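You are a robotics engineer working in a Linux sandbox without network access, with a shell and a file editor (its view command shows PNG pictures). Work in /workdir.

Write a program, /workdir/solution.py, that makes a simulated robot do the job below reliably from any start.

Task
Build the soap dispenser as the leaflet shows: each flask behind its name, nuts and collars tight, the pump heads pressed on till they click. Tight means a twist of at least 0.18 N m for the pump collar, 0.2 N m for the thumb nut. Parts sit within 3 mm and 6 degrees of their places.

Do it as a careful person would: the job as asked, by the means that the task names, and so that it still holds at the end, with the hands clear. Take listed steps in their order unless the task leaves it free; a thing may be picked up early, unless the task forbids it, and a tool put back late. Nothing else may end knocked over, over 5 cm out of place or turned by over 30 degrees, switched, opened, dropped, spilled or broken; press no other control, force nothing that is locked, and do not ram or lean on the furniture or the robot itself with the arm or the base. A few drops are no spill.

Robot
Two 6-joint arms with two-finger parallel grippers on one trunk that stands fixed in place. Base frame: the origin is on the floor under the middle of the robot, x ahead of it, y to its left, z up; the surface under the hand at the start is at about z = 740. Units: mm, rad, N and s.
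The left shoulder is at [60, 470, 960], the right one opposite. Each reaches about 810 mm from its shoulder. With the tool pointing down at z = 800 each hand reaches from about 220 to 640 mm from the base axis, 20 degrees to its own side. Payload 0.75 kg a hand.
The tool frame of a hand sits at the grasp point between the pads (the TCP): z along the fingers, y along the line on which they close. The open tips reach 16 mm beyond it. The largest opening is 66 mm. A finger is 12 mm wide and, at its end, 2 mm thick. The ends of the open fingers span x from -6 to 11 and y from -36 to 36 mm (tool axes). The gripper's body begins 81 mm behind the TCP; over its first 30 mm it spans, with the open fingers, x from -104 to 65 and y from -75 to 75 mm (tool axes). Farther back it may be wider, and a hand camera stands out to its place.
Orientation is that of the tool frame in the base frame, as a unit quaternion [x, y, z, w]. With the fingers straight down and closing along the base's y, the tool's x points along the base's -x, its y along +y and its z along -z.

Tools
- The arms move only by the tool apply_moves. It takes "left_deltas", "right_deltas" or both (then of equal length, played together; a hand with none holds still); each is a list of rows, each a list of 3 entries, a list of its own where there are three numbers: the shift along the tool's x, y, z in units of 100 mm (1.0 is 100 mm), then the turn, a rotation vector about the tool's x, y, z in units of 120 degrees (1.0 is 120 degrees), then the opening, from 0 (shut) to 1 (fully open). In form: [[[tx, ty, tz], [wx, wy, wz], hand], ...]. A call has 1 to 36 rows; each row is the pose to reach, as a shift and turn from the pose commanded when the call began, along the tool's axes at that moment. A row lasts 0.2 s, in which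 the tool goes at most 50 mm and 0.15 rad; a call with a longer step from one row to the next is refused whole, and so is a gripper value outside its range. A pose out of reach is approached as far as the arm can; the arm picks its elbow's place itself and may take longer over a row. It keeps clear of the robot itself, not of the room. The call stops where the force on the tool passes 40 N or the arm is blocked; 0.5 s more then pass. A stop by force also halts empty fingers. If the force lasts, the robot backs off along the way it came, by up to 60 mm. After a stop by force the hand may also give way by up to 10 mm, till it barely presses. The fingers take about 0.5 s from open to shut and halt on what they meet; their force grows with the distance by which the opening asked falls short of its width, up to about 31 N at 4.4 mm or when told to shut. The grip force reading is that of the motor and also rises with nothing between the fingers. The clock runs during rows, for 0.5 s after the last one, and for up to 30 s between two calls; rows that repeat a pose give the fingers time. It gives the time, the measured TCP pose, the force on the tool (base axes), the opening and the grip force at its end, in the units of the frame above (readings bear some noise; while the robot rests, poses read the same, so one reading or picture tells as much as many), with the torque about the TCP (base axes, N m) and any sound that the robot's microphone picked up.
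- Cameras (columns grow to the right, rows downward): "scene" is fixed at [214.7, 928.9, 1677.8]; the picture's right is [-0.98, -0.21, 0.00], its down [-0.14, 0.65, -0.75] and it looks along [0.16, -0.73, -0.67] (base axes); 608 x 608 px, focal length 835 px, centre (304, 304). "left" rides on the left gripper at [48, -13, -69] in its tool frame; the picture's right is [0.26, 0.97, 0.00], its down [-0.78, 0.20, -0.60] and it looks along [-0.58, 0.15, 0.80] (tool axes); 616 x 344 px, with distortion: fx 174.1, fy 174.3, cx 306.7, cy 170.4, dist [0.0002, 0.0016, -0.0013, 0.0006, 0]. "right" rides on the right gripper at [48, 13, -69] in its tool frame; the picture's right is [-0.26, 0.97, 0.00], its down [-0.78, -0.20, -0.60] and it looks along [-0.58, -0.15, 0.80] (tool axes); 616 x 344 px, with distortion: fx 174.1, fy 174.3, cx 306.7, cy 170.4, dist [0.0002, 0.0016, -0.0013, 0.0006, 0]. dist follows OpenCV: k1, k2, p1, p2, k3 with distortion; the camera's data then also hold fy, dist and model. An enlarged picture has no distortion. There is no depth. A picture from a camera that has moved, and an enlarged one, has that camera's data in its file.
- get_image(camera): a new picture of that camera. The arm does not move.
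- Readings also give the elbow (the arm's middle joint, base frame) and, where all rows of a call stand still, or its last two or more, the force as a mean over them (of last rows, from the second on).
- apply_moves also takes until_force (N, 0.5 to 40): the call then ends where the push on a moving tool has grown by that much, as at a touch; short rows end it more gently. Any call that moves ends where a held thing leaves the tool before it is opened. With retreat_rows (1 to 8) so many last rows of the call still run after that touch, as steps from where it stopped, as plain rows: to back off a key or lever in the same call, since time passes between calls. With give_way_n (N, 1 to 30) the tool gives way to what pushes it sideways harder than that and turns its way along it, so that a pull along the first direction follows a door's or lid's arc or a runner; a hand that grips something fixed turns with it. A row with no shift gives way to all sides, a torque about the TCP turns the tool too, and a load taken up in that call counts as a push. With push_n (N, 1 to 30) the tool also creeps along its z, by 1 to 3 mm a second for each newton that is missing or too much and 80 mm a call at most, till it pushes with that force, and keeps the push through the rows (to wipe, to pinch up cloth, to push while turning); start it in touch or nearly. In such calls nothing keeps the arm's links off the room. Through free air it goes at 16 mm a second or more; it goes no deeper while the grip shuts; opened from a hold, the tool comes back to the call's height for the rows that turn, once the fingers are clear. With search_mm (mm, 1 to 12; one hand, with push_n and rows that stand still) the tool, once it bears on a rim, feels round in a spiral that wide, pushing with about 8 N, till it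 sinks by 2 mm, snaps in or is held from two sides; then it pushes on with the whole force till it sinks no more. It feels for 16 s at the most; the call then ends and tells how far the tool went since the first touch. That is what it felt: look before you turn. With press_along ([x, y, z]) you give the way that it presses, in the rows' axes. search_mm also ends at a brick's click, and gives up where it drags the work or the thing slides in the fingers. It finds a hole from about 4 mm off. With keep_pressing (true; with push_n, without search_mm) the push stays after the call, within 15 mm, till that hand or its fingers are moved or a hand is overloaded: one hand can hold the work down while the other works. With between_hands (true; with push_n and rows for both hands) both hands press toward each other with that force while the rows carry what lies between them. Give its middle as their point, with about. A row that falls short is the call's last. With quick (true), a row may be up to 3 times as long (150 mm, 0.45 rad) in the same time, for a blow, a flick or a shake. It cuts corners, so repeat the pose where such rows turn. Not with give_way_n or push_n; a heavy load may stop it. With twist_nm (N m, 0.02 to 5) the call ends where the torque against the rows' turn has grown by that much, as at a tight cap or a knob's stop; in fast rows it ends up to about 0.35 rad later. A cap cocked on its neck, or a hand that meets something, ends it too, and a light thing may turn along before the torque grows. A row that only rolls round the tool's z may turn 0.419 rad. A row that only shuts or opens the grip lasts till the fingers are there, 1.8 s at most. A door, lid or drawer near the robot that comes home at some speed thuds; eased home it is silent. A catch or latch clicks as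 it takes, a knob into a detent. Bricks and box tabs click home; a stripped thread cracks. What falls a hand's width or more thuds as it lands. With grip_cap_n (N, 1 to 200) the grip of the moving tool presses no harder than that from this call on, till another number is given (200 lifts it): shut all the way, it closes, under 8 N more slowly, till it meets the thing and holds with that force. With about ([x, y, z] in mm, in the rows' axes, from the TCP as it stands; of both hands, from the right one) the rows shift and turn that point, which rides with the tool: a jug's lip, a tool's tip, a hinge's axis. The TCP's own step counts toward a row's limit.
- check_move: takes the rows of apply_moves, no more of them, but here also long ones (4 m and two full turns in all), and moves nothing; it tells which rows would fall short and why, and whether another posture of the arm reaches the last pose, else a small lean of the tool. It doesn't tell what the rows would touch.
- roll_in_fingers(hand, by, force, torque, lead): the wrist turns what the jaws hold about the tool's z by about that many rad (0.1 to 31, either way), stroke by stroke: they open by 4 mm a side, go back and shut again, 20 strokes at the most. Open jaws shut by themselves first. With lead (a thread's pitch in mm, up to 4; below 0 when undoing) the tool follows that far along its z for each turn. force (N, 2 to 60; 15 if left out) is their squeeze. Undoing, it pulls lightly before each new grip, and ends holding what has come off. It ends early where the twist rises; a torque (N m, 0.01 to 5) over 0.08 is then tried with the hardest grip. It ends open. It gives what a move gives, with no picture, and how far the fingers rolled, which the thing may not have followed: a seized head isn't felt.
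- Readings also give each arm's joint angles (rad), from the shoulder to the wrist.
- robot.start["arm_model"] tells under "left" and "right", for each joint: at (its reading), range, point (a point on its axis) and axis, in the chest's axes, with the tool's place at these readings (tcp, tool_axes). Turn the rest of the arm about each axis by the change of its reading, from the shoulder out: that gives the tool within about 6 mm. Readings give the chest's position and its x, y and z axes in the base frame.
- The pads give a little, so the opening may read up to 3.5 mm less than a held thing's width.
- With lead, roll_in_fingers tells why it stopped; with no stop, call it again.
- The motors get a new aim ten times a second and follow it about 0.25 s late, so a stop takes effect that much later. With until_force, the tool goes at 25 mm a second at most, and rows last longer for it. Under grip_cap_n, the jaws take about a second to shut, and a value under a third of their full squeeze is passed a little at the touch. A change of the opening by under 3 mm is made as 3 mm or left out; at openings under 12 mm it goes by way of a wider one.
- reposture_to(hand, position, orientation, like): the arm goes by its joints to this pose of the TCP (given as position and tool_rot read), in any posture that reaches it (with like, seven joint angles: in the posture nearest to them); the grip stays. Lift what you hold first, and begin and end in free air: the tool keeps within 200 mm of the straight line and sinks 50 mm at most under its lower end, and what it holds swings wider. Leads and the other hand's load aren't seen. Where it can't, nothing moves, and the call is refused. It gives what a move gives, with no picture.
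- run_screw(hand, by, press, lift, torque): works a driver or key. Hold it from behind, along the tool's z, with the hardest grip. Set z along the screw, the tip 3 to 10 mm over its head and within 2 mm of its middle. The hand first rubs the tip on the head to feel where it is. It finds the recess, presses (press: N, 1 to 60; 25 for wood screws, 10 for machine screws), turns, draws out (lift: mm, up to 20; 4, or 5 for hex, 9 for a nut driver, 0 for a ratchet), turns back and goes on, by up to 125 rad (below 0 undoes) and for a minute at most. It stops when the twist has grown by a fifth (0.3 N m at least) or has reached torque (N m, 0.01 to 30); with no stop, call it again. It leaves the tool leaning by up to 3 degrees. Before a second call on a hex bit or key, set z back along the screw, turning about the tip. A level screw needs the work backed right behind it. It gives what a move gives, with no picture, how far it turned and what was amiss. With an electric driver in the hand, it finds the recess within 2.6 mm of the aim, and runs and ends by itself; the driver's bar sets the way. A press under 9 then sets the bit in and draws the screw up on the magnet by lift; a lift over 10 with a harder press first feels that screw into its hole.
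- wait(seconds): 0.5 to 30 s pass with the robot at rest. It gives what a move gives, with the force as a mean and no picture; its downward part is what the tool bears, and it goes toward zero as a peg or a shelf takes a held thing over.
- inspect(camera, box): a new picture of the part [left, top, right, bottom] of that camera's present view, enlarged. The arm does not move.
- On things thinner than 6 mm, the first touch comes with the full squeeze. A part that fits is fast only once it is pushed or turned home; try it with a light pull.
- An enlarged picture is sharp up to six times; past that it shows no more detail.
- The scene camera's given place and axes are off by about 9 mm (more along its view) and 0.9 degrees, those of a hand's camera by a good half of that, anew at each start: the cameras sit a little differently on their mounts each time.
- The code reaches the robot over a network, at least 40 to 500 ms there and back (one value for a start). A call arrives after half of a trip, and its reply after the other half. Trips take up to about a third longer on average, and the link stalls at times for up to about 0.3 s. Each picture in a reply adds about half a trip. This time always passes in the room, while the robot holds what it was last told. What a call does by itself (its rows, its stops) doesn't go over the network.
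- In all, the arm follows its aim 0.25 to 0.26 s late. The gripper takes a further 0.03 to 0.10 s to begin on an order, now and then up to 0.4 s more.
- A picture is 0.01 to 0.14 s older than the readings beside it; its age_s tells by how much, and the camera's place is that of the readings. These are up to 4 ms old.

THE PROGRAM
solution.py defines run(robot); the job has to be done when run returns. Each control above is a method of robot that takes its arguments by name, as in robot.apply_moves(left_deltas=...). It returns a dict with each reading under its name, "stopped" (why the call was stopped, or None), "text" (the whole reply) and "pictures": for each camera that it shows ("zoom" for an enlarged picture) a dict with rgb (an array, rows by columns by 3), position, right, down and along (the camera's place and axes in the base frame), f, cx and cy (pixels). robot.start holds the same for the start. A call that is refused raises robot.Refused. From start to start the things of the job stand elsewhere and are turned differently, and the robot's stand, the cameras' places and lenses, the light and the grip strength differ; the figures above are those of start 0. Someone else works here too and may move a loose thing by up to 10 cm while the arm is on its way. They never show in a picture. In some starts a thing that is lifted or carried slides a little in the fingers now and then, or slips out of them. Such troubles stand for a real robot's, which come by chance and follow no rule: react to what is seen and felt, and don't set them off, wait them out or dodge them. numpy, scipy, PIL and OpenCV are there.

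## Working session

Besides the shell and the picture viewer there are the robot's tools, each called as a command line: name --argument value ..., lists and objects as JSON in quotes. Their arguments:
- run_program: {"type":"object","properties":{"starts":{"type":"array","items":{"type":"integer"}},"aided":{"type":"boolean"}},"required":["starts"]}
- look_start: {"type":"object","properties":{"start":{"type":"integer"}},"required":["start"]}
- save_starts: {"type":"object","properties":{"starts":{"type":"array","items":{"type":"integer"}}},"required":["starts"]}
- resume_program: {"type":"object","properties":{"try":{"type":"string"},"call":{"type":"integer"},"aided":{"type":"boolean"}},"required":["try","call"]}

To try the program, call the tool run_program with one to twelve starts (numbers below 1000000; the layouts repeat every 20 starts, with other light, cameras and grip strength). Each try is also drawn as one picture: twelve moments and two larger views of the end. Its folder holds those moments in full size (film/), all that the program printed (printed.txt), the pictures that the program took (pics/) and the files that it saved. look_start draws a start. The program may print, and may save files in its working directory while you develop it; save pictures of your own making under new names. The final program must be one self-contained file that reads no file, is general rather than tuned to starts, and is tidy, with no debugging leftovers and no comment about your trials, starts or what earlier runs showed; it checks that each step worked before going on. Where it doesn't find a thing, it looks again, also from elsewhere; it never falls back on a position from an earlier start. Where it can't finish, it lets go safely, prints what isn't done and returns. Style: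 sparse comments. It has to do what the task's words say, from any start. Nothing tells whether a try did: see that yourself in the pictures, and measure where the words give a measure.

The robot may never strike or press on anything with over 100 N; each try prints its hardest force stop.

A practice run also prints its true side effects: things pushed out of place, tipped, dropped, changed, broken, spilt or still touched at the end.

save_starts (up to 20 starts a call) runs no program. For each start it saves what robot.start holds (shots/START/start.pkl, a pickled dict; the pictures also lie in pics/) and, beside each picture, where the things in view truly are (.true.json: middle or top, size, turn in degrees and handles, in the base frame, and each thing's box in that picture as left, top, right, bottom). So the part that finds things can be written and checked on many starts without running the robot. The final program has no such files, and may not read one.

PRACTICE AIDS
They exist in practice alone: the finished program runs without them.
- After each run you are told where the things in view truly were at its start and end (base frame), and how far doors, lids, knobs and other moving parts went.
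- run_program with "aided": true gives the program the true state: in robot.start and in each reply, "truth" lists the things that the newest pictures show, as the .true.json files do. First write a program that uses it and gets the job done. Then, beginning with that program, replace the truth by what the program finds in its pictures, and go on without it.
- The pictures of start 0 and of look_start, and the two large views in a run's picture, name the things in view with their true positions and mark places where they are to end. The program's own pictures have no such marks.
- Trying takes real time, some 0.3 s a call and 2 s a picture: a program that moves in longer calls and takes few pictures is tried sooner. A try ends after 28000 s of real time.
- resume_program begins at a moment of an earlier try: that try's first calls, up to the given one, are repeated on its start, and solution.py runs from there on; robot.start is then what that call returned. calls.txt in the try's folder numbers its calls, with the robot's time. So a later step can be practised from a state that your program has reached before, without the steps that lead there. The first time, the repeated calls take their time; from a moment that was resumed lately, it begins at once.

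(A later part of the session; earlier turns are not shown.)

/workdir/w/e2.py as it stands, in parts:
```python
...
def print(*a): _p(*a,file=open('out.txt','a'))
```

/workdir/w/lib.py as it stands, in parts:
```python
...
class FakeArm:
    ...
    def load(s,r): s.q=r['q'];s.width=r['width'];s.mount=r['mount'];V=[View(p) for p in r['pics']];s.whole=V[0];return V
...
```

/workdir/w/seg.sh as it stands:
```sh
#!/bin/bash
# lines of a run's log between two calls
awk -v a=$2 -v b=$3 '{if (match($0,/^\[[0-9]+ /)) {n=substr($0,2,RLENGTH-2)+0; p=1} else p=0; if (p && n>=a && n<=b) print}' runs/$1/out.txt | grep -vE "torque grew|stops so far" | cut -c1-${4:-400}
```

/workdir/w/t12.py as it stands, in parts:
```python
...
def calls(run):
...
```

```bash
cd /workdir && awk '/^#6(5[0-9]|6[0-9]|70) /{p=1} /^#671 /{p=0} p' runs/018_start48/calls.log | grep -E "^#|right_joint|right_position" | paste - - - | cut -c1-220; awk '/^#104[4-9] /{p=1} /^#1053 /{p=0} p' runs/018_start43/calls.log | grep -E "^#|right_joint|right_position" | paste - - - | cut -c1-220; python3 -c "
import pickle
st=pickle.load(open('/workdir/shots/0/start.pkl','rb'))
m=st['arm_model']['right']
print([j['range'] for j in m['joints']] if 'joints' in m else m)"; w/seg.sh 018_start43 1020 1060 200
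```

```text
#652 apply_moves {'right_deltas': 1}	right_position: [520.1, 38.7, 1003.7]	right_joint angles: [0.827, 0.641, 0.0, 1.084, 0.065, 0.469, -0.138]
#653 apply_moves {'right_deltas': 1}	right_position: [521.2, 40.1, 1002.7]	right_joint angles: [0.827, 0.641, 0.0, 1.096, 0.072, 0.436, -0.147]
#654 apply_moves {'right_deltas': 1}	right_position: [519.7, 38.7, 992.0]	right_joint angles: [0.827, 0.641, 0.0, 1.133, 0.084, 0.398, -0.161]
#655 apply_moves {'right_deltas': 1}	right_position: [519.6, 38.5, 986.0]	right_joint angles: [0.826, 0.641, 0.0, 1.157, 0.096, 0.363, -0.171]
#656 apply_moves {'right_deltas': 1}	right_position: [520.0, 38.8, 978.9]	right_joint angles: [0.826, 0.648, 0.0, 1.178, 0.105, 0.328, -0.182]
#657 apply_moves {'right_deltas': 1}	right_position: [521.5, 39.6, 978.7]	right_joint angles: [0.826, 0.648, 0.0, 1.192, 0.112, 0.286, -0.183]
#658 apply_moves {'right_deltas': 1}	right_position: [521.7, 39.3, 978.4]	right_joint angles: [0.826, 0.642, 0.0, 1.218, 0.126, 0.239, -0.195]
#659 apply_moves {'right_deltas': 1}	right_position: [521.2, 38.5, 978.2]	right_joint angles: [0.826, 0.635, 0.0, 1.246, 0.143, 0.195, -0.213]
#660 apply_moves {'right_deltas': 1}	right_position: [520.4, 37.5, 977.8]	right_joint angles: [0.827, 0.628, 0.0, 1.276, 0.18, 0.147, -0.251]
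#661 apply_moves {'right_deltas': 1}	right_position: [518.8, 36.1, 977.5]	right_joint angles: [0.829, 0.618, 0.0, 1.311, 0.213, 0.096, -0.284]
#662 apply_moves {'right_deltas': 1}	right_position: [518.8, 36.1, 977.0]	right_joint angles: [0.829, 0.618, 0.0, 1.328, 0.312, 0.056, -0.389]
#663 apply_moves {'right_deltas': 1}	right_position: [518.2, 34.8, 976.1]	right_joint angles: [0.833, 0.614, 0.0, 1.353, 0.456, 0.014, -0.534]
#664 apply_moves {'right_deltas': 1}	right_position: [518.2, 32.7, 974.9]	right_joint angles: [0.834, 0.611, 0.0, 1.37, 0.649, -0.014, -0.723]
#665 apply_moves {'right_deltas': 1}	right_position: [518.2, 32.3, 974.5]	right_joint angles: [0.836, 0.609, 0.0, 1.372, 0.723, -0.019, -0.794]
#666 apply_moves {'right_deltas': 1}	right_position: [518.2, 32.3, 974.5]	right_joint angles: [0.836, 0.609, 0.0, 1.372, 0.723, -0.019, -0.794]
#667 apply_moves {'right_deltas': 6}	right_position: [517.5, 32.0, 974.2]	right_joint angles: [0.838, 0.609, 0.0, 1.377, 0.78, -0.026, -0.855]
#668 apply_moves {'right_deltas': 1}	right_position: [517.3, 32.2, 974.2]	right_joint angles: [0.838, 0.609, 0.0, 1.377, 0.773, -0.026, -0.852]
#669 apply_moves {'right_deltas': 6}	right_position: [504.2, 27.3, 967.3]	right_joint angles: [0.867, 0.585, 0.0, 1.358, 2.642, -0.183, -2.735]
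#670 apply_moves {'right_deltas': 4}	right_position: [500.1, 27.9, 968.0]	right_joint angles: [0.867, 0.599, 0.0, 1.262, 2.955, -0.367, -3.06]
#1046 apply_moves {'right_deltas': 6}	right_position: [556.4, 26.3, 948.4]	right_joint angles: [0.642, 1.14, 0.0, 0.243, 0.567, 1.187, -0.84]
#1049 apply_moves {'right_deltas': 4}	right_position: [557.1, 27.7, 949.1]	right_joint angles: [0.642, 1.14, 0.0, 0.246, 0.576, 1.178, -0.852]
#1050 apply_moves {'right_deltas': 1}	right_position: [557.8, 27.6, 947.4]	right_joint angles: [0.642, 1.14, 0.0, 0.25, 0.572, 1.173, -0.852]
#1051 apply_moves {'right_deltas': 4}	right_position: [545.9, 16.3, 978.2]	right_joint angles: [0.642, 0.932, 0.0, 0.553, 0.59, 1.087, -0.902]
#1052 apply_moves {'right_deltas': 2}	right_position: [548.2, 23.2, 949.2]	right_joint angles: [0.644, 0.993, 0.0, 0.532, 0.614, 1.066, -0.932]
#1055 apply_moves {'right_deltas': 4}	right_position: [549.1, 24.1, 919.8]	right_joint angles: [0.644, 1.002, 0.0, 0.614, 0.649, 0.99, -0.991]
#1058 apply_moves {'right_deltas': 1}	right_position: [545.0, 26.0, 904.0]	right_joint angles: [0.651, 1.002, 0.0, 0.665, 0.661, 0.953, -1.014]
#1059 apply_moves {'right_deltas': 1}	right_position: [544.7, 26.0, 901.5]	right_joint angles: [0.653, 1.002, 0.0, 0.672, 0.665, 0.948, -1.019]
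#1060 apply_moves {'right_deltas': 1}	right_position: [544.6, 26.1, 901.5]	right_joint angles: [0.653, 1.002, 0.0, 0.672, 0.665, 0.946, -1.019]
#1061 apply_moves {'right_deltas': 1}	right_position: [544.5, 26.5, 901.6]	right_joint angles: [0.653, 1.002, 0.0, 0.672, 0.665, 0.946, -1.019]
#1062 apply_moves {'right_deltas': 1}	right_position: [544.3, 26.9, 901.9]	right_joint angles: [0.654, 1.002, 0.0, 0.672, 0.665, 0.942, -1.019]
#1063 apply_moves {'right_deltas': 1}	right_position: [544.5, 27.3, 900.6]	right_joint angles: [0.654, 1.004, 0.0, 0.674, 0.667, 0.939, -1.023]
#1064 apply_moves {'right_deltas': 1}	right_position: [544.5, 28.3, 901.3]	right_joint angles: [0.654, 1.004, 0.0, 0.674, 0.675, 0.937, -1.033]
#1065 apply_moves {'right_deltas': 10, 'twist_nm': 0.15}	right_position: [538.7, 28.5, 890.3]	right_joint angles: [0.934, 1.03, 0.0, 0.62, -0.562, 0.986, 0.939]
#1066 apply_moves {'right_deltas': 10}	right_position: [547.9, 22.3, 901.5]	right_joint angles: [0.644, 0.995, 0.0, 0.688, 0.674, 0.937, -1.035]
#1068 apply_moves {'right_deltas': 1}	right_position: [546.4, 23.5, 902.0]	right_joint angles: [0.644, 1.002, 0.0, 0.674, 0.679, 0.951, -1.037]
#1069 apply_moves {'right_deltas': 9, 'twist_nm': 0.15}	right_position: [537.0, 29.6, 890.8]	right_joint angles: [0.935, 1.028, 0.0, 0.621, -0.557, 0.988, 0.939]
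#1070 apply_moves {'right_deltas': 10}	right_position: [547.4, 22.2, 901.2]	right_joint angles: [0.646, 0.995, 0.0, 0.691, 0.67, 0.935, -1.03]
#1072 apply_moves {'right_deltas': 1}	right_position: [546.6, 23.2, 901.3]	right_joint angles: [0.644, 1.0, 0.0, 0.679, 0.681, 0.946, -1.045]
#1073 apply_moves {'right_deltas': 9, 'twist_nm': 0.15}	right_position: [537.1, 29.4, 889.6]	right_joint angles: [0.937, 1.035, 0.0, 0.609, -0.553, 1.0, 0.937]
#1074 apply_moves {'right_deltas': 10}	right_position: [548.0, 22.4, 900.2]	right_joint angles: [0.644, 1.002, 0.0, 0.677, 0.67, 0.944, -1.028]
#1076 apply_moves {'right_deltas': 1}	right_position: [546.5, 23.3, 900.9]	right_joint angles: [0.644, 1.004, 0.0, 0.672, 0.681, 0.951, -1.04]
#1077 apply_moves {'right_deltas': 9, 'twist_nm': 0.15}	right_position: [537.2, 29.5, 889.3]	right_joint angles: [0.937, 1.038, 0.0, 0.606, -0.555, 1.0, 0.939]
#1078 apply_moves {'right_deltas': 10}	right_position: [548.0, 23.0, 900.7]	right_joint angles: [0.644, 1.005, 0.0, 0.672, 0.674, 0.946, -1.033]
#1080 apply_moves {'right_deltas': 1}	right_position: [546.6, 24.2, 900.9]	right_joint angles: [0.646, 1.011, 0.0, 0.661, 0.675, 0.956, -1.037]
#1081 apply_moves {'right_deltas': 9, 'twist_nm': 0.15}	right_position: [537.9, 29.2, 889.8]	right_joint angles: [0.935, 1.03, 0.0, 0.621, -0.562, 0.986, 0.939]
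#1082 apply_moves {'right_deltas': 10}	right_position: [548.0, 21.8, 899.3]	right_joint angles: [0.644, 0.995, 0.0, 0.696, 0.679, 0.93, -1.04]
#1084 apply_moves {'right_deltas': 1}	right_position: [546.6, 23.3, 900.0]	right_joint angles: [0.644, 1.005, 0.0, 0.674, 0.677, 0.951, -1.042]
#1085 apply_moves {'right_deltas': 9, 'twist_nm': 0.15}	right_position: [536.9, 29.4, 889.5]	right_joint angles: [0.937, 1.035, 0.0, 0.611, -0.557, 0.997, 0.939]
#1086 apply_moves {'right_deltas': 10}	right_position: [548.1, 22.7, 899.8]	right_joint angles: [0.646, 1.0, 0.0, 0.684, 0.672, 0.935, -1.031]
#1088 apply_moves {'right_deltas': 1}	right_position: [546.8, 23.9, 900.4]	right_joint angles: [0.644, 1.011, 0.0, 0.661, 0.675, 0.956, -1.037]
#1089 apply_moves {'right_deltas': 9, 'twist_nm': 0.15}	right_position: [537.4, 29.4, 888.5]	right_joint angles: [0.935, 1.031, 0.0, 0.62, -0.557, 0.988, 0.944]
#1090 apply_moves {'right_deltas': 10}	right_position: [547.6, 23.0, 899.3]	right_joint angles: [0.646, 0.998, 0.0, 0.689, 0.675, 0.93, -1.035]
#1092 apply_moves {'right_deltas': 1}	right_position: [546.7, 24.2, 900.0]	right_joint angles: [0.646, 1.007, 0.0, 0.668, 0.675, 0.949, -1.038]
#1093 apply_moves {'right_deltas': 9, 'twist_nm': 0.15}	right_position: [537.7, 29.7, 888.6]	right_joint angles: [0.935, 1.033, 0.0, 0.616, -0.557, 0.988, 0.935]
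#1094 apply_moves {'right_deltas': 10}	right_position: [548.0, 23.7, 899.0]	right_joint angles: [0.646, 1.005, 0.0, 0.675, 0.67, 0.937, -1.028]
#1096 apply_moves {'right_deltas': 1}	right_position: [547.1, 24.6, 899.7]	right_joint angles: [0.646, 1.009, 0.0, 0.667, 0.677, 0.948, -1.037]
#1097 apply_moves {'right_deltas': 9, 'twist_nm': 0.15}	right_position: [538.2, 30.2, 887.9]	right_joint angles: [0.935, 1.047, 0.0, 0.593, -0.553, 1.004, 0.937]
#1098 apply_moves {'right_deltas': 10}	right_position: [548.0, 23.3, 897.5]	right_joint angles: [0.644, 1.012, 0.0, 0.667, 0.674, 0.948, -1.035]
#1100 apply_moves {'right_deltas': 1}	right_position: [547.4, 24.5, 898.3]	right_joint angles: [0.644, 1.014, 0.0, 0.665, 0.686, 0.949, -1.045]
#1101 apply_moves {'right_deltas': 9, 'twist_nm': 0.15}	right_position: [538.6, 29.5, 886.7]	right_joint angles: [0.934, 1.042, 0.0, 0.607, -0.553, 0.99, 0.935]
#1102 apply_moves {'right_deltas': 10}	right_position: [548.8, 23.5, 897.8]	right_joint angles: [0.644, 1.011, 0.0, 0.67, 0.675, 0.941, -1.037]
#1104 apply_moves {'right_deltas': 1}	right_position: [547.0, 24.5, 898.0]	right_joint angles: [0.646, 1.016, 0.0, 0.66, 0.679, 0.955, -1.037]
#1105 apply_moves {'right_deltas': 9, 'twist_nm': 0.15}	right_position: [538.7, 30.1, 886.8]	right_joint angles: [0.934, 1.042, 0.0, 0.606, -0.553, 0.99, 0.935]
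#1106 apply_moves {'right_deltas': 10}	right_position: [549.6, 23.5, 897.5]	right_joint angles: [0.644, 1.014, 0.0, 0.663, 0.674, 0.942, -1.033]
#1108 apply_moves {'right_deltas': 1}	right_position: [547.2, 25.0, 898.5]	right_joint angles: [0.646, 1.019, 0.0, 0.653, 0.679, 0.955, -1.037]
#1109 apply_moves {'right_deltas': 9, 'twist_nm': 0.15}	right_position: [538.1, 30.0, 886.7]	right_joint angles: [0.934, 1.04, 0.0, 0.609, -0.553, 0.988, 0.937]
#1110 apply_moves {'right_deltas': 10}	right_position: [549.1, 23.1, 897.2]	right_joint angles: [0.644, 1.012, 0.0, 0.667, 0.672, 0.942, -1.031]
#1112 apply_moves {'right_deltas': 1}	right_position: [547.5, 24.9, 898.6]	right_joint angles: [0.644, 1.018, 0.0, 0.656, 0.681, 0.953, -1.04]
#1113 apply_moves {'right_deltas': 9, 'twist_nm': 0.15}	right_position: [538.6, 29.7, 887.0]	right_joint angles: [0.934, 1.035, 0.0, 0.621, -0.555, 0.979, 0.937]
#1114 apply_moves {'right_deltas': 10}	right_position: [548.1, 23.0, 896.9]	right_joint angles: [0.646, 1.007, 0.0, 0.679, 0.67, 0.937, -1.03]
#1116 apply_moves {'right_deltas': 1}	right_position: [547.0, 23.8, 897.4]	right_joint angles: [0.646, 1.009, 0.0, 0.675, 0.682, 0.944, -1.045]
#1117 apply_moves {'right_deltas': 9, 'twist_nm': 0.15}	right_position: [538.4, 29.8, 886.4]	right_joint angles: [0.935, 1.037, 0.0, 0.621, -0.562, 0.979, 0.946]
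#1118 apply_moves {'right_deltas': 10}	right_position: [548.6, 24.1, 896.3]	right_joint angles: [0.644, 1.014, 0.0, 0.672, 0.681, 0.937, -1.042]
#1120 apply_moves {'right_deltas': 1}	right_position: [547.3, 24.8, 895.8]	right_joint angles: [0.646, 1.019, 0.0, 0.661, 0.682, 0.948, -1.044]
#1121 apply_moves {'right_deltas': 9, 'twist_nm': 0.15}	right_position: [538.5, 30.0, 884.4]	right_joint angles: [0.935, 1.045, 0.0, 0.606, -0.553, 0.99, 0.939]
#1122 apply_moves {'right_deltas': 10}	right_position: [548.8, 23.8, 895.3]	right_joint angles: [0.648, 1.011, 0.0, 0.677, 0.672, 0.93, -1.031]
#1124 apply_moves {'right_deltas': 1}	right_position: [547.9, 26.1, 895.7]	right_joint angles: [0.646, 1.025, 0.0, 0.651, 0.681, 0.949, -1.04]
#1125 apply_moves {'right_deltas': 9, 'twist_nm': 0.15}	right_position: [543.4, 26.1, 888.8]	right_joint angles: [0.796, 0.853, 0.0, 0.986, 0.023, 0.538, 0.007]
#1126 apply_moves {'right_deltas': 1}	right_position: [543.6, 26.1, 888.9]	right_joint angles: [0.794, 0.853, 0.0, 0.986, 0.028, 0.538, 0.003]
#1127 apply_moves {'right_deltas': 6}	right_position: [547.1, 25.5, 900.0]	right_joint angles: [0.646, 1.012, 0.0, 0.663, 0.686, 0.948, -1.045]
#1129 apply_moves {'right_deltas': 1}	right_position: [546.8, 26.5, 901.0]	right_joint angles: [0.646, 1.025, 0.0, 0.637, 0.684, 0.965, -1.044]
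#1130 apply_moves {'right_deltas': 17, 'twist_nm': 0.28}	right_position: [546.3, 26.7, 900.2]	right_joint angles: [0.661, 0.967, 0.0, 0.752, 0.667, 0.86, -0.997]
#1131 apply_moves {'right_deltas': 1}	right_position: [546.0, 26.2, 900.2]	right_joint angles: [0.661, 0.967, 0.0, 0.75, 0.663, 0.866, -0.988]
#1132 apply_moves {'right_deltas': 1}	right_position: [546.8, 26.6, 902.5]	right_joint angles: [0.661, 0.967, 0.0, 0.744, 0.661, 0.866, -0.983]
#1133 apply_moves {'right_deltas': 3}	right_position: [546.4, 27.6, 933.6]	right_joint angles: [0.66, 0.953, 0.0, 0.668, 0.625, 0.944, -0.908]
#1136 apply_moves {'right_deltas': 13}	right_position: [345.7, -157.8, 986.1]	right_joint angles: [0.836, 0.162, 0.0, 1.616, -0.014, 1.251, 0.646]
#1139 apply_moves {'right_deltas': 18}	right_position: [435.1, -204.0, 829.5]	right_joint angles: [0.723, 0.922, 0.0, 0.988, -0.253, 1.773, 2.573]
#1142 apply_moves {'right_deltas': 4}	right_position: [434.8, -203.3, 799.7]	right_joint angles: [0.731, 0.958, 0.0, 1.018, -0.264, 1.696, 2.564]
#1145 apply_moves {'right_deltas': 1}	right_position: [433.8, -204.7, 790.7]	right_joint angles: [0.731, 0.965, 0.0, 1.035, -0.264, 1.67, 2.564]
#1146 apply_moves {'right_deltas': 1}	right_position: [431.9, -206.3, 784.3]	right_joint angles: [0.731, 0.969, 0.0, 1.052, -0.264, 1.651, 2.564]
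#1147 apply_moves {'right_deltas': 1}	right_position: [432.1, -206.5, 781.6]	right_joint angles: [0.731, 0.972, 0.0, 1.054, -0.264, 1.644, 2.564]
#1148 apply_moves {'right_deltas': 1}	right_position: [431.4, -207.0, 779.4]	right_joint angles: [0.731, 0.974, 0.0, 1.059, -0.264, 1.641, 2.566]
#1149 apply_moves {'right_deltas': 1}	right_position: [431.6, -208.4, 778.5]	right_joint angles: [0.731, 0.974, 0.0, 1.063, -0.271, 1.635, 2.571]
#1150 apply_moves {'right_deltas': 29}	right_position: [405.5, 130.2, 831.8]	right_joint angles: [1.056, 1.014, 0.0, 0.805, -0.042, 0.707, 0.12]
#1153 apply_moves {'right_deltas': 3}	right_position: [403.8, 129.9, 813.1]	right_joint angles: [1.056, 1.049, 0.0, 0.791, -0.031, 0.703, 0.089]
#1156 apply_moves {'right_deltas': 1}	right_position: [403.4, 130.3, 812.2]	right_joint angles: [1.056, 1.051, 0.0, 0.791, -0.026, 0.702, 0.086]
#1157 apply_moves {'right_deltas': 1}	right_position: [403.9, 131.8, 813.2]	right_joint angles: [1.056, 1.051, 0.0, 0.791, -0.024, 0.693, 0.082]
#1158 apply_moves {'right_deltas': 1}	right_position: [403.6, 128.1, 801.7]	right_joint angles: [1.054, 1.052, 0.0, 0.829, -0.024, 0.653, 0.08]
#1159 apply_moves {'right_deltas': 1}	right_position: [403.6, 127.7, 792.6]	right_joint angles: [1.054, 1.065, 0.0, 0.836, -0.024, 0.632, 0.079]
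#1160 apply_moves {'right_deltas': 1}	right_position: [402.6, 127.2, 785.3]	right_joint angles: [1.054, 1.075, 0.0, 0.84, -0.021, 0.62, 0.077]
#1161 apply_moves {'right_deltas': 1}	right_position: [402.0, 126.7, 781.3]	right_joint angles: [1.052, 1.08, 0.0, 0.84, -0.016, 0.618, 0.07]
#1162 apply_moves {'right_deltas': 1}	right_position: [402.2, 126.3, 779.7]	right_joint angles: [1.052, 1.084, 0.0, 0.84, -0.016, 0.618, 0.066]
#1163 apply_moves {'right_deltas': 1}	right_position: [403.6, 128.2, 779.8]	right_joint angles: [1.052, 1.093, 0.0, 0.822, -0.016, 0.621, 0.065]
< truncated lines 104-267 >
...eft_deltas': 1}	right_position: [329.1, -480.5, 1048.2]	right_joint angles: [-0.058, -0.3, 0.0, 1.925, 0.026, 1.51, -0.058]
#1396 apply_moves {'left_deltas': 2}	right_position: [329.1, -480.5, 1048.2]	right_joint angles: [-0.058, -0.3, 0.0, 1.925, 0.026, 1.51, -0.058]
#1399 apply_moves {'left_deltas': 3}	right_position: [329.1, -480.5, 1048.2]	right_joint angles: [-0.058, -0.3, 0.0, 1.925, 0.026, 1.51, -0.058]
#1402 apply_moves {'left_deltas': 1}	right_position: [329.1, -480.5, 1048.2]	right_joint angles: [-0.058, -0.3, 0.0, 1.925, 0.026, 1.51, -0.058]
#1403 apply_moves {'left_deltas': 1}	right_position: [329.1, -480.5, 1048.2]	right_joint angles: [-0.058, -0.3, 0.0, 1.925, 0.026, 1.51, -0.058]
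#1404 apply_moves {'left_deltas': 1}	right_position: [329.1, -480.5, 1048.2]	right_joint angles: [-0.059, -0.3, 0.0, 1.925, 0.026, 1.51, -0.058]
#1405 apply_moves {'left_deltas': 1}	right_position: [329.1, -480.5, 1048.2]	right_joint angles: [-0.059, -0.3, 0.0, 1.925, 0.026, 1.51, -0.058]
#1406 apply_moves {'left_deltas': 1}	right_position: [329.1, -480.5, 1048.2]	right_joint angles: [-0.059, -0.3, 0.0, 1.925, 0.026, 1.51, -0.058]
#1407 apply_moves {'left_deltas': 1}	right_position: [329.1, -480.5, 1048.2]	right_joint angles: [-0.059, -0.3, 0.0, 1.925, 0.026, 1.51, -0.058]
#1408 apply_moves {'left_deltas': 1}	right_position: [329.1, -480.5, 1048.2]	right_joint angles: [-0.059, -0.3, 0.0, 1.925, 0.026, 1.51, -0.058]
#1409 apply_moves {'left_deltas': 1}	right_position: [329.1, -480.5, 1048.2]	right_joint angles: [-0.059, -0.3, 0.0, 1.925, 0.026, 1.51, -0.058]
#1410 apply_moves {'left_deltas': 12}	right_position: [329.1, -480.5, 1048.2]	right_joint angles: [-0.059, -0.3, 0.0, 1.925, 0.026, 1.51, -0.058]
#1411 apply_moves {'left_deltas': 1}	right_position: [329.1, -480.5, 1048.2]	right_joint angles: [-0.059, -0.3, 0.0, 1.925, 0.026, 1.51, -0.058]
#1412 apply_moves {'left_deltas': 1}	right_position: [329.1, -480.5, 1048.2]	right_joint angles: [-0.059, -0.3, 0.0, 1.925, 0.026, 1.51, -0.058]
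#1413 apply_moves {'left_deltas': 1}	right_position: [329.0, -480.5, 1048.2]	right_joint angles: [-0.059, -0.3, 0.0, 1.925, 0.026, 1.51, -0.058]
#1414 apply_moves {'left_deltas': 3}	right_position: [329.0, -480.5, 1048.2]	right_joint angles: [-0.059, -0.3, 0.0, 1.925, 0.026, 1.51, -0.058]
#1417 apply_moves {'left_deltas': 3}	right_position: [329.0, -480.5, 1048.2]	right_joint angles: [-0.059, -0.3, 0.0, 1.925, 0.026, 1.51, -0.058]
#1420 apply_moves {'left_deltas': 16}	right_position: [329.0, -480.5, 1048.2]	right_joint angles: [-0.059, -0.3, 0.0, 1.925, 0.026, 1.51, -0.058]
#1421 apply_moves {'right_deltas': 11}	right_position: [341.8, -158.9, 985.1]	right_joint angles: [0.843, 0.155, 0.0, 1.628, -0.019, 1.251, 0.654]
#1428 apply_moves {'right_deltas': 3}	right_position: [415.4, -171.4, 999.2]	right_joint angles: [0.742, 0.201, 0.0, 1.539, -0.11, 1.152, 0.586]
#1435 apply_moves {'right_deltas': 8}	right_position: [322.7, 31.7, 986.9]	right_joint angles: [1.107, 0.709, 0.0, 0.744, -0.051, 1.55, 0.637]
#1442 apply_moves {'right_deltas': 10}	right_position: [435.0, -242.9, 992.8]	right_joint angles: [0.485, 0.176, 0.0, 1.585, 0.14, 1.222, -0.433]
#1449 apply_moves {'right_deltas': 9}	right_position: [327.4, -478.4, 1047.1]	right_joint angles: [-0.052, -0.305, 0.0, 1.934, 0.028, 1.506, -0.049]
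#1450 apply_moves {'left_deltas': 5}	right_position: [326.8, -478.2, 1047.0]	right_joint angles: [-0.052, -0.305, 0.0, 1.934, 0.028, 1.508, -0.044]
#1457 apply_moves {'left_deltas': 3}	right_position: [326.8, -478.2, 1047.0]	right_joint angles: [-0.052, -0.305, 0.0, 1.934, 0.028, 1.508, -0.044]
#1464 apply_moves {'left_deltas': 7}	right_position: [326.8, -478.2, 1047.0]	right_joint angles: [-0.052, -0.305, 0.0, 1.934, 0.028, 1.508, -0.044]
#1471 apply_moves {'left_deltas': 10}	right_position: [326.8, -478.2, 1047.0]	right_joint angles: [-0.052, -0.305, 0.0, 1.934, 0.028, 1.508, -0.044]
#1478 apply_moves {'left_deltas': 1}	right_position: [326.8, -478.2, 1047.0]	right_joint angles: [-0.052, -0.305, 0.0, 1.934, 0.028, 1.508, -0.044]
#1479 apply_moves {'left_deltas': 3}	right_position: [326.8, -478.2, 1047.0]	right_joint angles: [-0.052, -0.305, 0.0, 1.934, 0.028, 1.508, -0.044]
#1480 apply_moves {'left_deltas': 7}	right_position: [326.8, -478.2, 1047.0]	right_joint angles: [-0.052, -0.305, 0.0, 1.934, 0.028, 1.508, -0.044]
#1481 apply_moves {'right_deltas': 11}	right_position: [341.8, -157.4, 984.9]	right_joint angles: [0.843, 0.159, 0.0, 1.625, -0.014, 1.251, 0.656]
#1488 apply_moves {'right_deltas': 3}	right_position: [415.1, -169.9, 999.8]	right_joint angles: [0.744, 0.199, 0.0, 1.541, -0.106, 1.145, 0.586]
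#1495 apply_moves {'right_deltas': 8}	right_position: [321.3, 30.9, 987.0]	right_joint angles: [1.108, 0.702, 0.0, 0.754, -0.051, 1.546, 0.634]
#1502 apply_moves {'right_deltas': 10}	right_position: [432.8, -239.0, 992.1]	right_joint angles: [0.496, 0.176, 0.0, 1.587, 0.14, 1.22, -0.428]
#1509 apply_moves {'right_deltas': 9}	right_position: [329.1, -480.4, 1045.9]	right_joint angles: [-0.059, -0.298, 0.0, 1.932, 0.028, 1.503, -0.058]
#1510 apply_moves {'left_deltas': 5}	right_position: [328.6, -480.5, 1045.7]	right_joint angles: [-0.059, -0.3, 0.0, 1.934, 0.028, 1.504, -0.058]
#1517 apply_moves {'left_deltas': 3}	right_position: [328.6, -480.5, 1045.7]	right_joint angles: [-0.059, -0.3, 0.0, 1.934, 0.028, 1.504, -0.058]
#1524 apply_moves {'left_deltas': 7}	right_position: [328.6, -480.5, 1045.7]	right_joint angles: [-0.059, -0.3, 0.0, 1.934, 0.028, 1.504, -0.058]
#1531 apply_moves {'left_deltas': 10}	right_position: [328.6, -480.4, 1045.7]	right_joint angles: [-0.059, -0.3, 0.0, 1.934, 0.028, 1.504, -0.058]
#1538 apply_moves {'left_deltas': 1}	right_position: [328.4, -480.4, 1045.7]	right_joint angles: [-0.059, -0.3, 0.0, 1.934, 0.028, 1.504, -0.058]
#1539 apply_moves {'left_deltas': 3}	right_position: [328.4, -480.4, 1045.7]	right_joint angles: [-0.059, -0.3, 0.0, 1.934, 0.028, 1.504, -0.058]
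#1540 apply_moves {'left_deltas': 7}	right_position: [328.4, -480.4, 1045.7]	right_joint angles: [-0.059, -0.3, 0.0, 1.934, 0.028, 1.504, -0.058]
#1541 apply_moves {'right_deltas': 11}	right_position: [341.1, -155.7, 983.8]	right_joint angles: [0.848, 0.162, 0.0, 1.625, -0.017, 1.248, 0.661]
#1548 apply_moves {'right_deltas': 3}	right_position: [416.1, -170.7, 999.2]	right_joint angles: [0.742, 0.202, 0.0, 1.538, -0.108, 1.147, 0.588]
#1555 apply_moves {'right_deltas': 8}	right_position: [322.0, 32.5, 985.2]	right_joint angles: [1.108, 0.712, 0.0, 0.742, -0.052, 1.55, 0.637]
#1562 apply_moves {'right_deltas': 10}	right_position: [433.1, -240.0, 991.0]	right_joint angles: [0.492, 0.178, 0.0, 1.588, 0.141, 1.22, -0.433]
#1569 apply_moves {'right_deltas': 9}	right_position: [328.3, -479.8, 1047.0]	right_joint angles: [-0.058, -0.3, 0.0, 1.929, 0.028, 1.51, -0.052]
#1570 apply_moves {'left_deltas': 5}	right_position: [327.9, -479.9, 1046.9]	right_joint angles: [-0.058, -0.3, 0.0, 1.93, 0.028, 1.51, -0.051]
#1577 apply_moves {'left_deltas': 3}	right_position: [327.9, -479.9, 1046.9]	right_joint angles: [-0.058, -0.3, 0.0, 1.93, 0.028, 1.51, -0.051]
#1584 apply_moves {'left_deltas': 7}	right_position: [327.9, -479.9, 1046.9]	right_joint angles: [-0.058, -0.3, 0.0, 1.93, 0.028, 1.51, -0.051]
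#1591 apply_moves {'left_deltas': 10}	right_position: [327.9, -479.9, 1046.9]	right_joint angles: [-0.058, -0.3, 0.0, 1.93, 0.028, 1.51, -0.051]
#1598 apply_moves {'left_deltas': 1}	right_position: [327.9, -479.9, 1046.9]	right_joint angles: [-0.058, -0.3, 0.0, 1.93, 0.028, 1.51, -0.051]
#1599 apply_moves {'left_deltas': 3}	right_position: [327.9, -479.9, 1046.9]	right_joint angles: [-0.058, -0.3, 0.0, 1.93, 0.028, 1.51, -0.051]
#1600 apply_moves {'left_deltas': 7}	right_position: [327.9, -479.9, 1046.9]	right_joint angles: [-0.058, -0.3, 0.0, 1.93, 0.028, 1.51, -0.051]
#1601 apply_moves {'right_deltas': 11}	right_position: [340.7, -157.0, 984.4]	right_joint angles: [0.846, 0.157, 0.0, 1.628, -0.016, 1.25, 0.663]
#1608 apply_moves {'right_deltas': 3}	right_position: [414.1, -170.5, 998.7]	right_joint angles: [0.744, 0.197, 0.0, 1.546, -0.105, 1.141, 0.585]
#1615 apply_moves {'right_deltas': 8}	right_position: [323.0, 31.4, 985.5]	right_joint angles: [1.107, 0.712, 0.0, 0.744, -0.052, 1.552, 0.635]
#1622 apply_moves {'right_deltas': 10}	right_position: [435.6, -241.1, 992.1]	right_joint angles: [0.489, 0.182, 0.0, 1.581, 0.138, 1.222, -0.436]
#1629 apply_moves {'right_deltas': 9}	right_position: [329.6, -480.4, 1047.0]	right_joint angles: [-0.059, -0.3, 0.0, 1.929, 0.028, 1.503, -0.058]
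#1630 apply_moves {'left_deltas': 5}	right_position: [328.7, -480.6, 1046.7]	right_joint angles: [-0.059, -0.302, 0.0, 1.932, 0.026, 1.504, -0.058]
#1637 apply_moves {'left_deltas': 3}	right_position: [328.7, -480.6, 1046.7]	right_joint angles: [-0.059, -0.302, 0.0, 1.932, 0.026, 1.504, -0.058]
#1644 apply_moves {'left_deltas': 7}	right_position: [328.7, -480.6, 1046.7]	right_joint angles: [-0.059, -0.302, 0.0, 1.932, 0.026, 1.504, -0.058]
#1651 apply_moves {'left_deltas': 10}	right_position: [328.7, -480.6, 1046.7]	right_joint angles: [-0.059, -0.302, 0.0, 1.932, 0.026, 1.504, -0.056]
#1658 apply_moves {'left_deltas': 1}	right_position: [328.7, -480.6, 1046.7]	right_joint angles: [-0.059, -0.302, 0.0, 1.932, 0.026, 1.504, -0.056]
#1659 apply_moves {'left_deltas': 3}	right_position: [328.7, -480.6, 1046.7]	right_joint angles: [-0.059, -0.302, 0.0, 1.932, 0.026, 1.504, -0.056]
#1660 apply_moves {'left_deltas': 7}	right_position: [328.7, -480.6, 1046.7]	right_joint angles: [-0.059, -0.302, 0.0, 1.932, 0.026, 1.504, -0.056]
#1661 apply_moves {'right_deltas': 11}	right_position: [340.5, -158.7, 986.5]	right_joint angles: [0.845, 0.15, 0.0, 1.63, -0.017, 1.253, 0.661]
#1668 apply_moves {'right_deltas': 3}	right_position: [415.5, -171.3, 1000.2]	right_joint angles: [0.742, 0.195, 0.0, 1.545, -0.112, 1.143, 0.595]
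#1675 apply_moves {'right_deltas': 8}	right_position: [321.0, 32.9, 986.6]	right_joint angles: [1.112, 0.714, 0.0, 0.735, -0.058, 1.557, 0.641]
#1682 apply_moves {'right_deltas': 10}	right_position: [433.8, -238.0, 993.1]	right_joint angles: [0.496, 0.178, 0.0, 1.581, 0.14, 1.22, -0.429]
#1689 apply_moves {'right_deltas': 9}	right_position: [328.3, -480.6, 1045.4]	right_joint angles: [-0.056, -0.302, 0.0, 1.937, 0.024, 1.499, -0.054]
#1690 apply_moves {'left_deltas': 5}	right_position: [327.0, -480.3, 1044.7]	right_joint angles: [-0.056, -0.305, 0.0, 1.941, 0.023, 1.501, -0.054]
#1697 apply_moves {'left_deltas': 3}	right_position: [327.0, -480.3, 1044.7]	right_joint angles: [-0.056, -0.305, 0.0, 1.941, 0.023, 1.501, -0.054]
#1704 apply_moves {'left_deltas': 7}	right_position: [327.0, -480.3, 1044.7]	right_joint angles: [-0.056, -0.305, 0.0, 1.941, 0.023, 1.501, -0.054]
#1711 apply_moves {'left_deltas': 10}	right_position: [327.0, -480.3, 1044.7]	right_joint angles: [-0.056, -0.305, 0.0, 1.941, 0.023, 1.501, -0.054]
#1718 apply_moves {'left_deltas': 1}	right_position: [327.0, -480.3, 1044.7]	right_joint angles: [-0.056, -0.305, 0.0, 1.941, 0.023, 1.501, -0.054]
#1719 apply_moves {'left_deltas': 3}	right_position: [327.0, -480.3, 1044.7]	right_joint angles: [-0.056, -0.305, 0.0, 1.941, 0.023, 1.501, -0.054]
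#1720 apply_moves {'left_deltas': 7}	right_position: [327.0, -480.3, 1044.7]	right_joint angles: [-0.056, -0.305, 0.0, 1.941, 0.023, 1.501, -0.054]
#1721 apply_moves {'right_deltas': 11}	right_position: [340.3, -155.7, 985.8]	right_joint angles: [0.85, 0.157, 0.0, 1.625, -0.017, 1.25, 0.668]
#1728 apply_moves {'right_deltas': 3}	right_position: [415.3, -168.1, 999.4]	right_joint angles: [0.749, 0.202, 0.0, 1.539, -0.115, 1.141, 0.599]
#1735 apply_moves {'right_deltas': 8}	right_position: [320.9, 31.4, 983.3]	right_joint angles: [1.11, 0.702, 0.0, 0.77, -0.056, 1.534, 0.635]
#1742 apply_moves {'right_deltas': 10}	right_position: [435.5, -237.9, 991.2]	right_joint angles: [0.496, 0.185, 0.0, 1.58, 0.136, 1.216, -0.426]
#1749 apply_moves {'right_deltas': 9}	right_position: [328.3, -478.5, 1047.6]	right_joint angles: [-0.052, -0.302, 0.0, 1.93, 0.028, 1.508, -0.049]
#1750 apply_moves {'left_deltas': 5}	right_position: [327.9, -478.5, 1047.4]	right_joint angles: [-0.052, -0.302, 0.0, 1.93, 0.028, 1.51, -0.049]
#1757 apply_moves {'left_deltas': 3}	right_position: [327.9, -478.5, 1047.4]	right_joint angles: [-0.052, -0.302, 0.0, 1.93, 0.028, 1.51, -0.049]
#1764 apply_moves {'left_deltas': 7}	right_position: [327.9, -478.5, 1047.4]	right_joint angles: [-0.052, -0.302, 0.0, 1.93, 0.028, 1.51, -0.049]
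#1771 apply_moves {'left_deltas': 10}	right_position: [327.9, -478.5, 1047.4]	right_joint angles: [-0.052, -0.302, 0.0, 1.93, 0.028, 1.51, -0.049]
#1778 apply_moves {'left_deltas': 7}	right_position: [327.8, -478.5, 1047.4]	right_joint angles: [-0.052, -0.302, 0.0, 1.93, 0.028, 1.51, -0.049]
{'at': [0.63303, 0.20577, 0.0, 1.51198, 0.00209, 1.44566, 0.62814], 'range': [[-3.05433, 3.05433], [-1.81514, 1.22173], [0.0, 0.0], [0.03491, 3.10669], [-3.05433, 3.05433], [-1.8326, 2.19911], [-3.05433, 3.05433]], 'point': [[60.0, -470.0, -48.1], [60.0, -470.0, 0.0], [60.0, -470.0, 0.0], [156.4, -399.2, 281.5], [315.9, -282.2, 252.2], [395.7, -223.7, 237.6], [393.7, -224.9, 132.9]], 'axis': [[0.0, 0.0, 1.0], [-0.5916, 0.8063, 0.0], [0.0, 0.0, 0.0], [-0.5916, 0.8063, 0.0], [0.7976, 0.5852, -0.1464], [-0.5913, 0.8064, 0.0021], [-0.0189, -0.0112, -0.9998]], 'slides': [False, False, False, False, False, False, False], 'tcp': [392.0, -225.9, 37.9], 'tool_axes': [[-0.9998, -0.0036, 0.0181], [-0.0038, 0.9999, -0.0111], [-0.0181, -0.0112, -0.9998]]}
[1040 1394s]   feel collar True |4.6 -1.4 20.6|1.2 0.0 16.8|0.7 -0.4 14.7|0.1 0.1 14.0|-0.4 -0.2 12.3|0.1 0.2 12.5|0.4 0.1 11.4|0.4 -0.2 10.7|-0.2 -0.2 8.3|0.0 0.0 8.6|-0.2 -0.0 5.8|-0.1 0.2 5.9|0.5 1
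[1045 1397s]   sight right True 0.71/247 -1.6 0.4 -0.6 | -0.1 0.2 0.1
[1045 1397s]   match collar 0.95/169 2.0 1.5 -0.6 0.1 0.1 -0.0 @ 0.8 -60.3 872.9
[1045 1397s] sits -> True collar 2.2 -1.4 0.0 0.0 0.0 -0.0
[1045 1397s] reach_for collar right cost 6.0 direct True tilt 44 az 80 at 2.9 -58.8 872.9
[1048 1400s]   sight right True 0.85/396 -0.0 0.5 -1.5 | -0.0 -0.0 -0.8
[1048 1400s]   match collar 0.90/162 -1.2 1.2 -1.5 0.0 0.1 0.0 @ 2.9 -58.8 872.9
[1049 1401s]    TEXT right hand out of reach, approached as far as the arm can: row 1 (row 1: the arm is stretched; short by 9.0 mm and 0.017 rad)
[1049 1401s] Trying again: the right arm was stopped: clock: 1400.8
[1049 1401s] back_off 
[1051 1403s] reach_for collar right cost 6.1 direct True tilt 44 az 80 at 1.7 -57.6 871.4
[1054 1404s]   sight right True 0.81/734 -1.0 0.5 0.1 | -0.0 -0.2 -0.1
[1054 1404s]   match collar 0.88/184 -0.4 0.3 0.1 -0.0 0.1 -0.0 @ 1.7 -57.6 871.4
[1057 1406s]   sight right True 0.79/653 0.2 -0.4 0.4 | 0.0 -0.1 -0.1
[1057 1406s]   match collar 0.90/185 -0.1 -0.7 0.6 -0.0 0.1 -0.0 @ 1.3 -57.3 871.5
```

```bash
cd /workdir && cat > w/drift.py <<'E'
import glob,re,sys,numpy as np
for f in sorted(glob.glob('runs/%s_*/out.txt'%sys.argv[1])):
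    L=open(f).read().split('\n');out={'l':[],'r':[]}
    for i,l in enumerate(L):
        if 'reach_for' in l and 'cost' in l: side=l.split(' cost')[0].split()[-1][0]
        if 'stroke 0.2' in l and 'False' in l: out[side].append('*')
        if 'pose err' in l:
            p=np.array(l.split('pose err')[1].split()[:6],float)
            k=[m for m in L[i+1:i+40] if ' feel ' in m]
            if not k: continue
            k=k[0].split(' feel ')[1].split()[0]
            h=dict(tray=20,flask=52,yoke=40,nut=24,insert=115,collar=32,head=28)[k]
            if k!='tray': out[side].append('%s%.0f/%+.0f/%.0f°'%(k[0],np.hypot(*p[:2]),p[2]-h,np.hypot(*p[3:5])))
    for s in 'lr': print(f.split('start')[1][:2],s,' '.join(out[s][:15]))
E
python3 w/drift.py 018
```

```text
40 l f1/+2/1° f4/+4/0° f1/+1/0° y2/-0/0° n1/+2/1° * * c1/+5/1° * h3/+5/1° h3/+3/0°
40 r n2/+2/1° * i3/+5/1° i1/+6/1° i2/+7/1° c1/+7/1° c5/+2/2° c5/+1/1° * h3/+2/1° h1/+0/0°
41 l f3/+4/0° f2/+4/1° f4/+5/1° y2/+2/0° n0/+2/1° * i4/+2/0° c3/+5/1° c4/+4/1° * c2/+6/1° * h5/+7/1° h6/+8/1° h5/+9/1°
41 r n5/+11/1° * i1/-0/1° i3/+6/1° i3/-2/0° c8/+8/1° c8/+15/2° * h4/+4/1° h6/+8/1°
42 l f3/+4/1° f1/+1/0° f2/-2/0° y1/+1/0° n1/+3/1° * * c1/+5/1° * h3/+8/0° h4/+3/0°
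42 r n1/-2/2° * i2/-3/0° i1/+5/0° i3/+2/1° c1/+4/1° c5/+5/1° c6/+8/1° * h6/+2/1° h4/-2/1° h3/-1/0° h3/-1/1°
43 l f3/+1/1° f4/+2/1° f1/+3/1° y1/+0/0° n2/-2/2° * i4/+2/1° c5/+8/1° c5/+7/1° * c1/+5/1° * h6/+4/1° h6/+9/1° h7/+1/0°
43 r n2/+0/0° * i1/+4/1° i2/-2/1° i3/+3/1° c8/+4/2° c9/-4/1° c11/-1/1° * h5/+5/1° h4/+4/1° h6/+9/1°
44 l f2/+4/1° f2/+1/0° f2/-1/0° y1/+2/1° n4/+2/1° * * c3/+9/1° * h5/+5/1° h3/+3/1°
44 r n1/+0/0° * i3/-2/1° i2/+7/1° i2/+3/1° c4/+3/1° c7/+4/1° c7/+12/1° * h4/-4/1° h5/+6/1° h2/+5/1°
45 l f2/+3/1° f2/+3/1° f1/+4/0° n2/+1/2° * c6/+4/0° c6/-1/0° *
45 r f4/+5/1° y2/-5/1° y3/+0/0° n3/+2/1° n3/+2/0° * * i6/-7/4° i2/-4/1° c3/-6/1° c2/-3/0° c2/-12/1° * c7/+6/2°
46 l f3/+1/0° f3/+2/0° f2/+1/1° n1/+3/1° * * h5/-0/0° h5/+10/1° h5/+5/1° h7/-0/1° h5/+4/1° h5/+9/1° h3/-29/1° h4/+2/1°
46 r y3/-1/0° y3/-11/2° y3/-6/0° n4/-6/1° * i4/-6/1° i1/+5/0° i4/+2/0° c2/+5/1° * c0/+4/1° c5/+6/1° c5/+8/1° * h2/+1/0°
47 l f2/+5/0° f2/+1/0° f2/+0/0° f2/+3/0° y1/-4/1° n1/+0/0° * i5/-2/0° c5/+12/1° * c2/+6/1° * h3/-2/1° h3/-1/0°
47 r n7/+5/1° * i3/+4/1° i2/+3/0° i2/+6/1° c2/+7/1° c5/+3/2° c4/+4/1° * h3/+5/1° h5/+9/1° h4/+4/1° h2/+8/1°
48 l f1/+1/1° f3/+3/1° f1/+0/0° y2/+2/0° n1/+2/1° *
48 r n4/+3/0° * * * i1/-2/0° i2/-1/2°
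49 l f2/+2/1° f3/+2/0° f2/+4/0° y2/+1/0° n1/+2/1° * i2/+5/1° c5/+4/1° * c2/+5/1° * h6/-2/1° h7/+11/1° h6/+2/1°
49 r n4/+7/0° * i0/+5/1° i9/+1/0° i1/+2/1° c2/+7/1° c4/+8/1° c6/+11/1° * h5/+5/1° h2/+4/1° h4/-5/0°
50 l f3/+3/1° f1/+1/0° f1/+0/0° y1/+1/0° y3/-1/0° y2/-3/0° y2/-7/0° y3/-7/1° y2/+1/0° n2/+5/1° * * c1/+6/1° * h1/+0/0°
50 r n3/+4/0° * i5/-2/1° i2/+5/1° i4/+5/0° c3/+7/1° c2/+7/1° c5/+10/1° * h6/+5/1° h1/+2/1°
51 l f1/+1/1° f3/+3/1° f2/-4/0° n3/+0/2° * * c1/+7/1° * h4/+6/1°
51 r y4/+4/1° n2/-0/1° * i2/-1/0° i4/+3/0° i2/+10/1° c3/+8/1° c3/+5/1° c7/+10/1° * h2/-3/0° h3/+5/1° h0/-1/0°
```

```bash
cd /workdir && cat > w/drift2.py <<'E'
import glob,re,sys,numpy as np
for f in sorted(glob.glob('runs/%s_*/calls.log'%sys.argv[1])):
    out={'left':[],'right':[]}
    for c in open(f).read().split('\n#'):
        s='left' if 'left_deltas' in c.split('\n')[0] else 'right'
        p=np.array(eval(re.search(s+'_position: (.*)',c).group(1)))-(330,480 if s=='left' else -480,1050)
        o=out[s]
        if 'now the measured' in c and (not o or o[-1]!='*'): o.append('*')
        if np.abs(p).max()<25 and not (len(o)>1 and '*' not in o[-2:]): o.append('(%.0f %.0f %.0f)'%tuple(p))
    for s in out: print(f.split('start')[1][:2],s[0],' '.join(out[s]))
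E
python3 w/drift2.py 018
```

```text
40 l (-1 1 -4) (1 -1 -3) * (0 -1 -2) * (-0 -0 -2) * (2 -0 -1) (4 -1 -2)
40 r (3 1 -2) (1 1 -1) * (2 -2 -6) (5 -1 -6) * (4 -1 -2) (5 -1 -1)
41 l (1 -0 -2) (1 -1 -2) * (-1 -2 -0) (1 -3 -0) * (0 -0 -3) * (2 -2 -1) (5 -4 -1)
41 r (2 1 -4) (2 0 -3) * (1 -2 -4) (2 -0 -4) * (-3 0 -3) (-5 1 -2)
42 l (-1 -1 -2) (-1 -0 -3) * (3 1 -1) * (-0 -1 -3) * (3 -0 -2) (6 -3 -2)
42 r (2 1 -1) (1 1 1) * (2 -0 -1) (4 1 -3) * (3 1 -3) (0 -0 -7)
43 l (-0 -1 -3) (3 -3 -6) * (-1 -2 -0) (2 -3 -2) * (-1 -0 -2) * (-1 -3 -1) (4 -4 -2)
43 r (1 0 -2) (-0 -0 -1) * (2 -1 -2) (3 -0 -4) * (-2 -1 -2) (-4 -0 -2)
44 l (1 -1 -6) (-2 -1 -6) * (-2 1 -2) * (-5 -0 -2) * (-0 1 -2) (4 0 0)
44 r (5 -0 -1) (-0 -1 -2) * (3 -1 -0) (6 2 0) * (1 1 -3) (0 -2 -1)
45 l (-1 0 -2) (2 2 -4) * (0 0 -1) (3 -0 -3) *
45 r (2 2 -2) (0 -0 -0) * (2 2 -6) (2 -1 -6) * (-0 -1 -2)
46 l (1 -1 -3) (0 -1 -3) * (-1 0 -2) * (1 -1 0) (2 -3 0)
46 r (1 0 -1) (-1 -0 -3) * (4 -1 -3) * (3 -2 -6) (4 0 -3)
47 l (1 0 -3) * (2 -1 -2) * (2 -1 1) (4 -2 1) * (-1 0 -3) * (-0 -1 -1) (2 -2 -2)
47 r (0 0 -1) (2 2 -2) * (3 -2 -2) (1 -0 -1) * (3 -1 -2) (1 -2 -1)
48 l (3 -1 -5) (2 1 -4) * (1 -0 -2)
48 r (2 -1 -2) (0 -2 1) *
49 l (1 0 -3) (0 -1 -4) * (-1 -2 -2) (2 -2 -2) * (-3 -0 -4) * (1 -1 -2) (3 -3 -4)
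49 r (2 0 -3) (1 0 -3) * (2 -0 -1) (1 1 -1) * (-1 -0 -2) (1 -0 -2)
50 l (-0 2 -3) (3 -0 -2) * (-1 -0 -2) * (-1 2 -5) * (-0 -1 0) (2 -3 -1)
50 r (0 1 -1) (-0 2 -2) * (2 -3 -4) (4 -2 -2) * (1 -2 -6) (2 -3 -8)
51 l (1 1 -3) (0 0 -3) * (0 -0 -1) * (-2 -0 -3) * (1 2 -2) (4 1 -2)
51 r (0 -1 -0) (1 1 -1) * (4 -2 -2) (7 -2 -1) * (3 -2 -3) (3 -2 -2)
```

```bash
cd /workdir && sed -i 's/ and not (len(o)>1 and .\*. not in o\[-2:\])//' w/drift2.py && python3 w/drift2.py 018 | grep -E "^(41|43|44|49|51) r" | cut -c1-260; grep -E "pose err|match collar" runs/018_start43/out.txt | grep -B2 "pose err" | awk '{n=substr($1,2)+0; if (n>700 && n<1045) print}' | cut -c1-120
```

```text
41 r (2 1 -4) (2 0 -3) (2 1 -3) * (1 -2 -4) (2 -0 -4) (4 0 -3) * (-3 0 -3) (-5 1 -2) (-2 -0 -3)
43 r (1 0 -2) (-0 -0 -1) * (2 -1 -2) (3 -0 -4) (7 -2 -4) * (-2 -1 -2) (-4 -0 -2) (-0 -0 -2) (-3 2 -3) (-1 -0 -4) (-2 0 -3) (-0 -0 -3) (-2 -1 -5) (-2 2 -2)
44 r (5 -0 -1) (-0 -1 -2) * (3 -1 -0) (6 2 0) * (1 1 -3) (0 -2 -1) (1 0 -1)
49 r (2 0 -3) (1 0 -3) * (2 -0 -1) (1 1 -1) (2 1 -1) * (-1 -0 -2) (1 -0 -2) (0 -2 -1)
51 r (0 -1 -0) (1 1 -1) * (4 -2 -2) (7 -2 -1) * (3 -2 -3) (3 -2 -2)
[703 920s]   pose err 0.6 -3.2 117.7 -0.5 -0.4 0.1 az 50
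[751 966s]   match collar 0.90/206 0.6 -0.1 0.0 0.0 -0.0 -0.0 @ 6.9 -2.2 920.7
[754 967s]   match collar 0.88/201 0.1 -0.0 -0.1 0.0 0.1 -0.0 @ 5.4 -2.6 912.9
[754 967s]   pose err 5.0 1.3 40.1 0.3 -0.7 0.7 az -69
[774 1000s]   match collar 0.89/195 -0.0 0.3 0.2 -0.5 2.8 0.4 @ 3.0 -2.0 924.8
[777 1002s]   match collar 0.91/199 -0.1 -0.1 0.1 -0.1 0.0 0.1 @ 4.7 -2.9 912.1
[777 1002s]   pose err 4.9 0.4 39.2 0.4 -0.6 0.6 az -69
[868 1162s]   match collar 0.89/214 -0.2 -0.2 -0.4 1.1 0.1 -0.7 @ -182.1 41.3 798.8
[871 1164s]   match collar 0.96/232 0.0 -0.0 -0.1 0.2 0.0 -0.1 @ -182.0 42.2 788.1
[871 1164s]   pose err 3.4 -7.5 36.2 -2.0 -0.3 0.7 az 61
[901 1200s]   match collar 0.92/226 0.2 0.1 -0.5 -0.9 -0.2 0.5 @ 0.0 61.4 923.9
[904 1201s]   match collar 0.95/231 -0.0 0.0 0.0 -0.1 0.0 0.0 @ 0.1 58.9 909.9
[904 1201s]   pose err 0.6 -1.2 37.0 0.6 -0.5 -0.1 az -50
[999 1357s]   match collar 0.93/207 0.1 -0.1 -0.7 0.8 0.2 -0.6 @ 12.6 -59.9 924.9
[1002 1359s]   match collar 0.95/210 0.0 0.0 -0.0 -0.0 0.2 0.0 @ 9.7 -57.2 900.6
[1002 1359s]   pose err 5.9 -7.2 27.7 -0.8 0.4 0.3 az 50
[1014 1370s]   match collar 0.95/209 -0.0 -0.0 0.0 -0.0 -0.0 0.0 @ 11.9 -57.0 925.0
[1017 1372s]   match collar 0.95/209 0.1 0.0 -0.1 0.0 0.1 -0.0 @ 11.7 -57.7 904.1
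[1017 1372s]   pose err 6.1 -9.2 31.3 -0.7 -0.2 0.0 az 50
```

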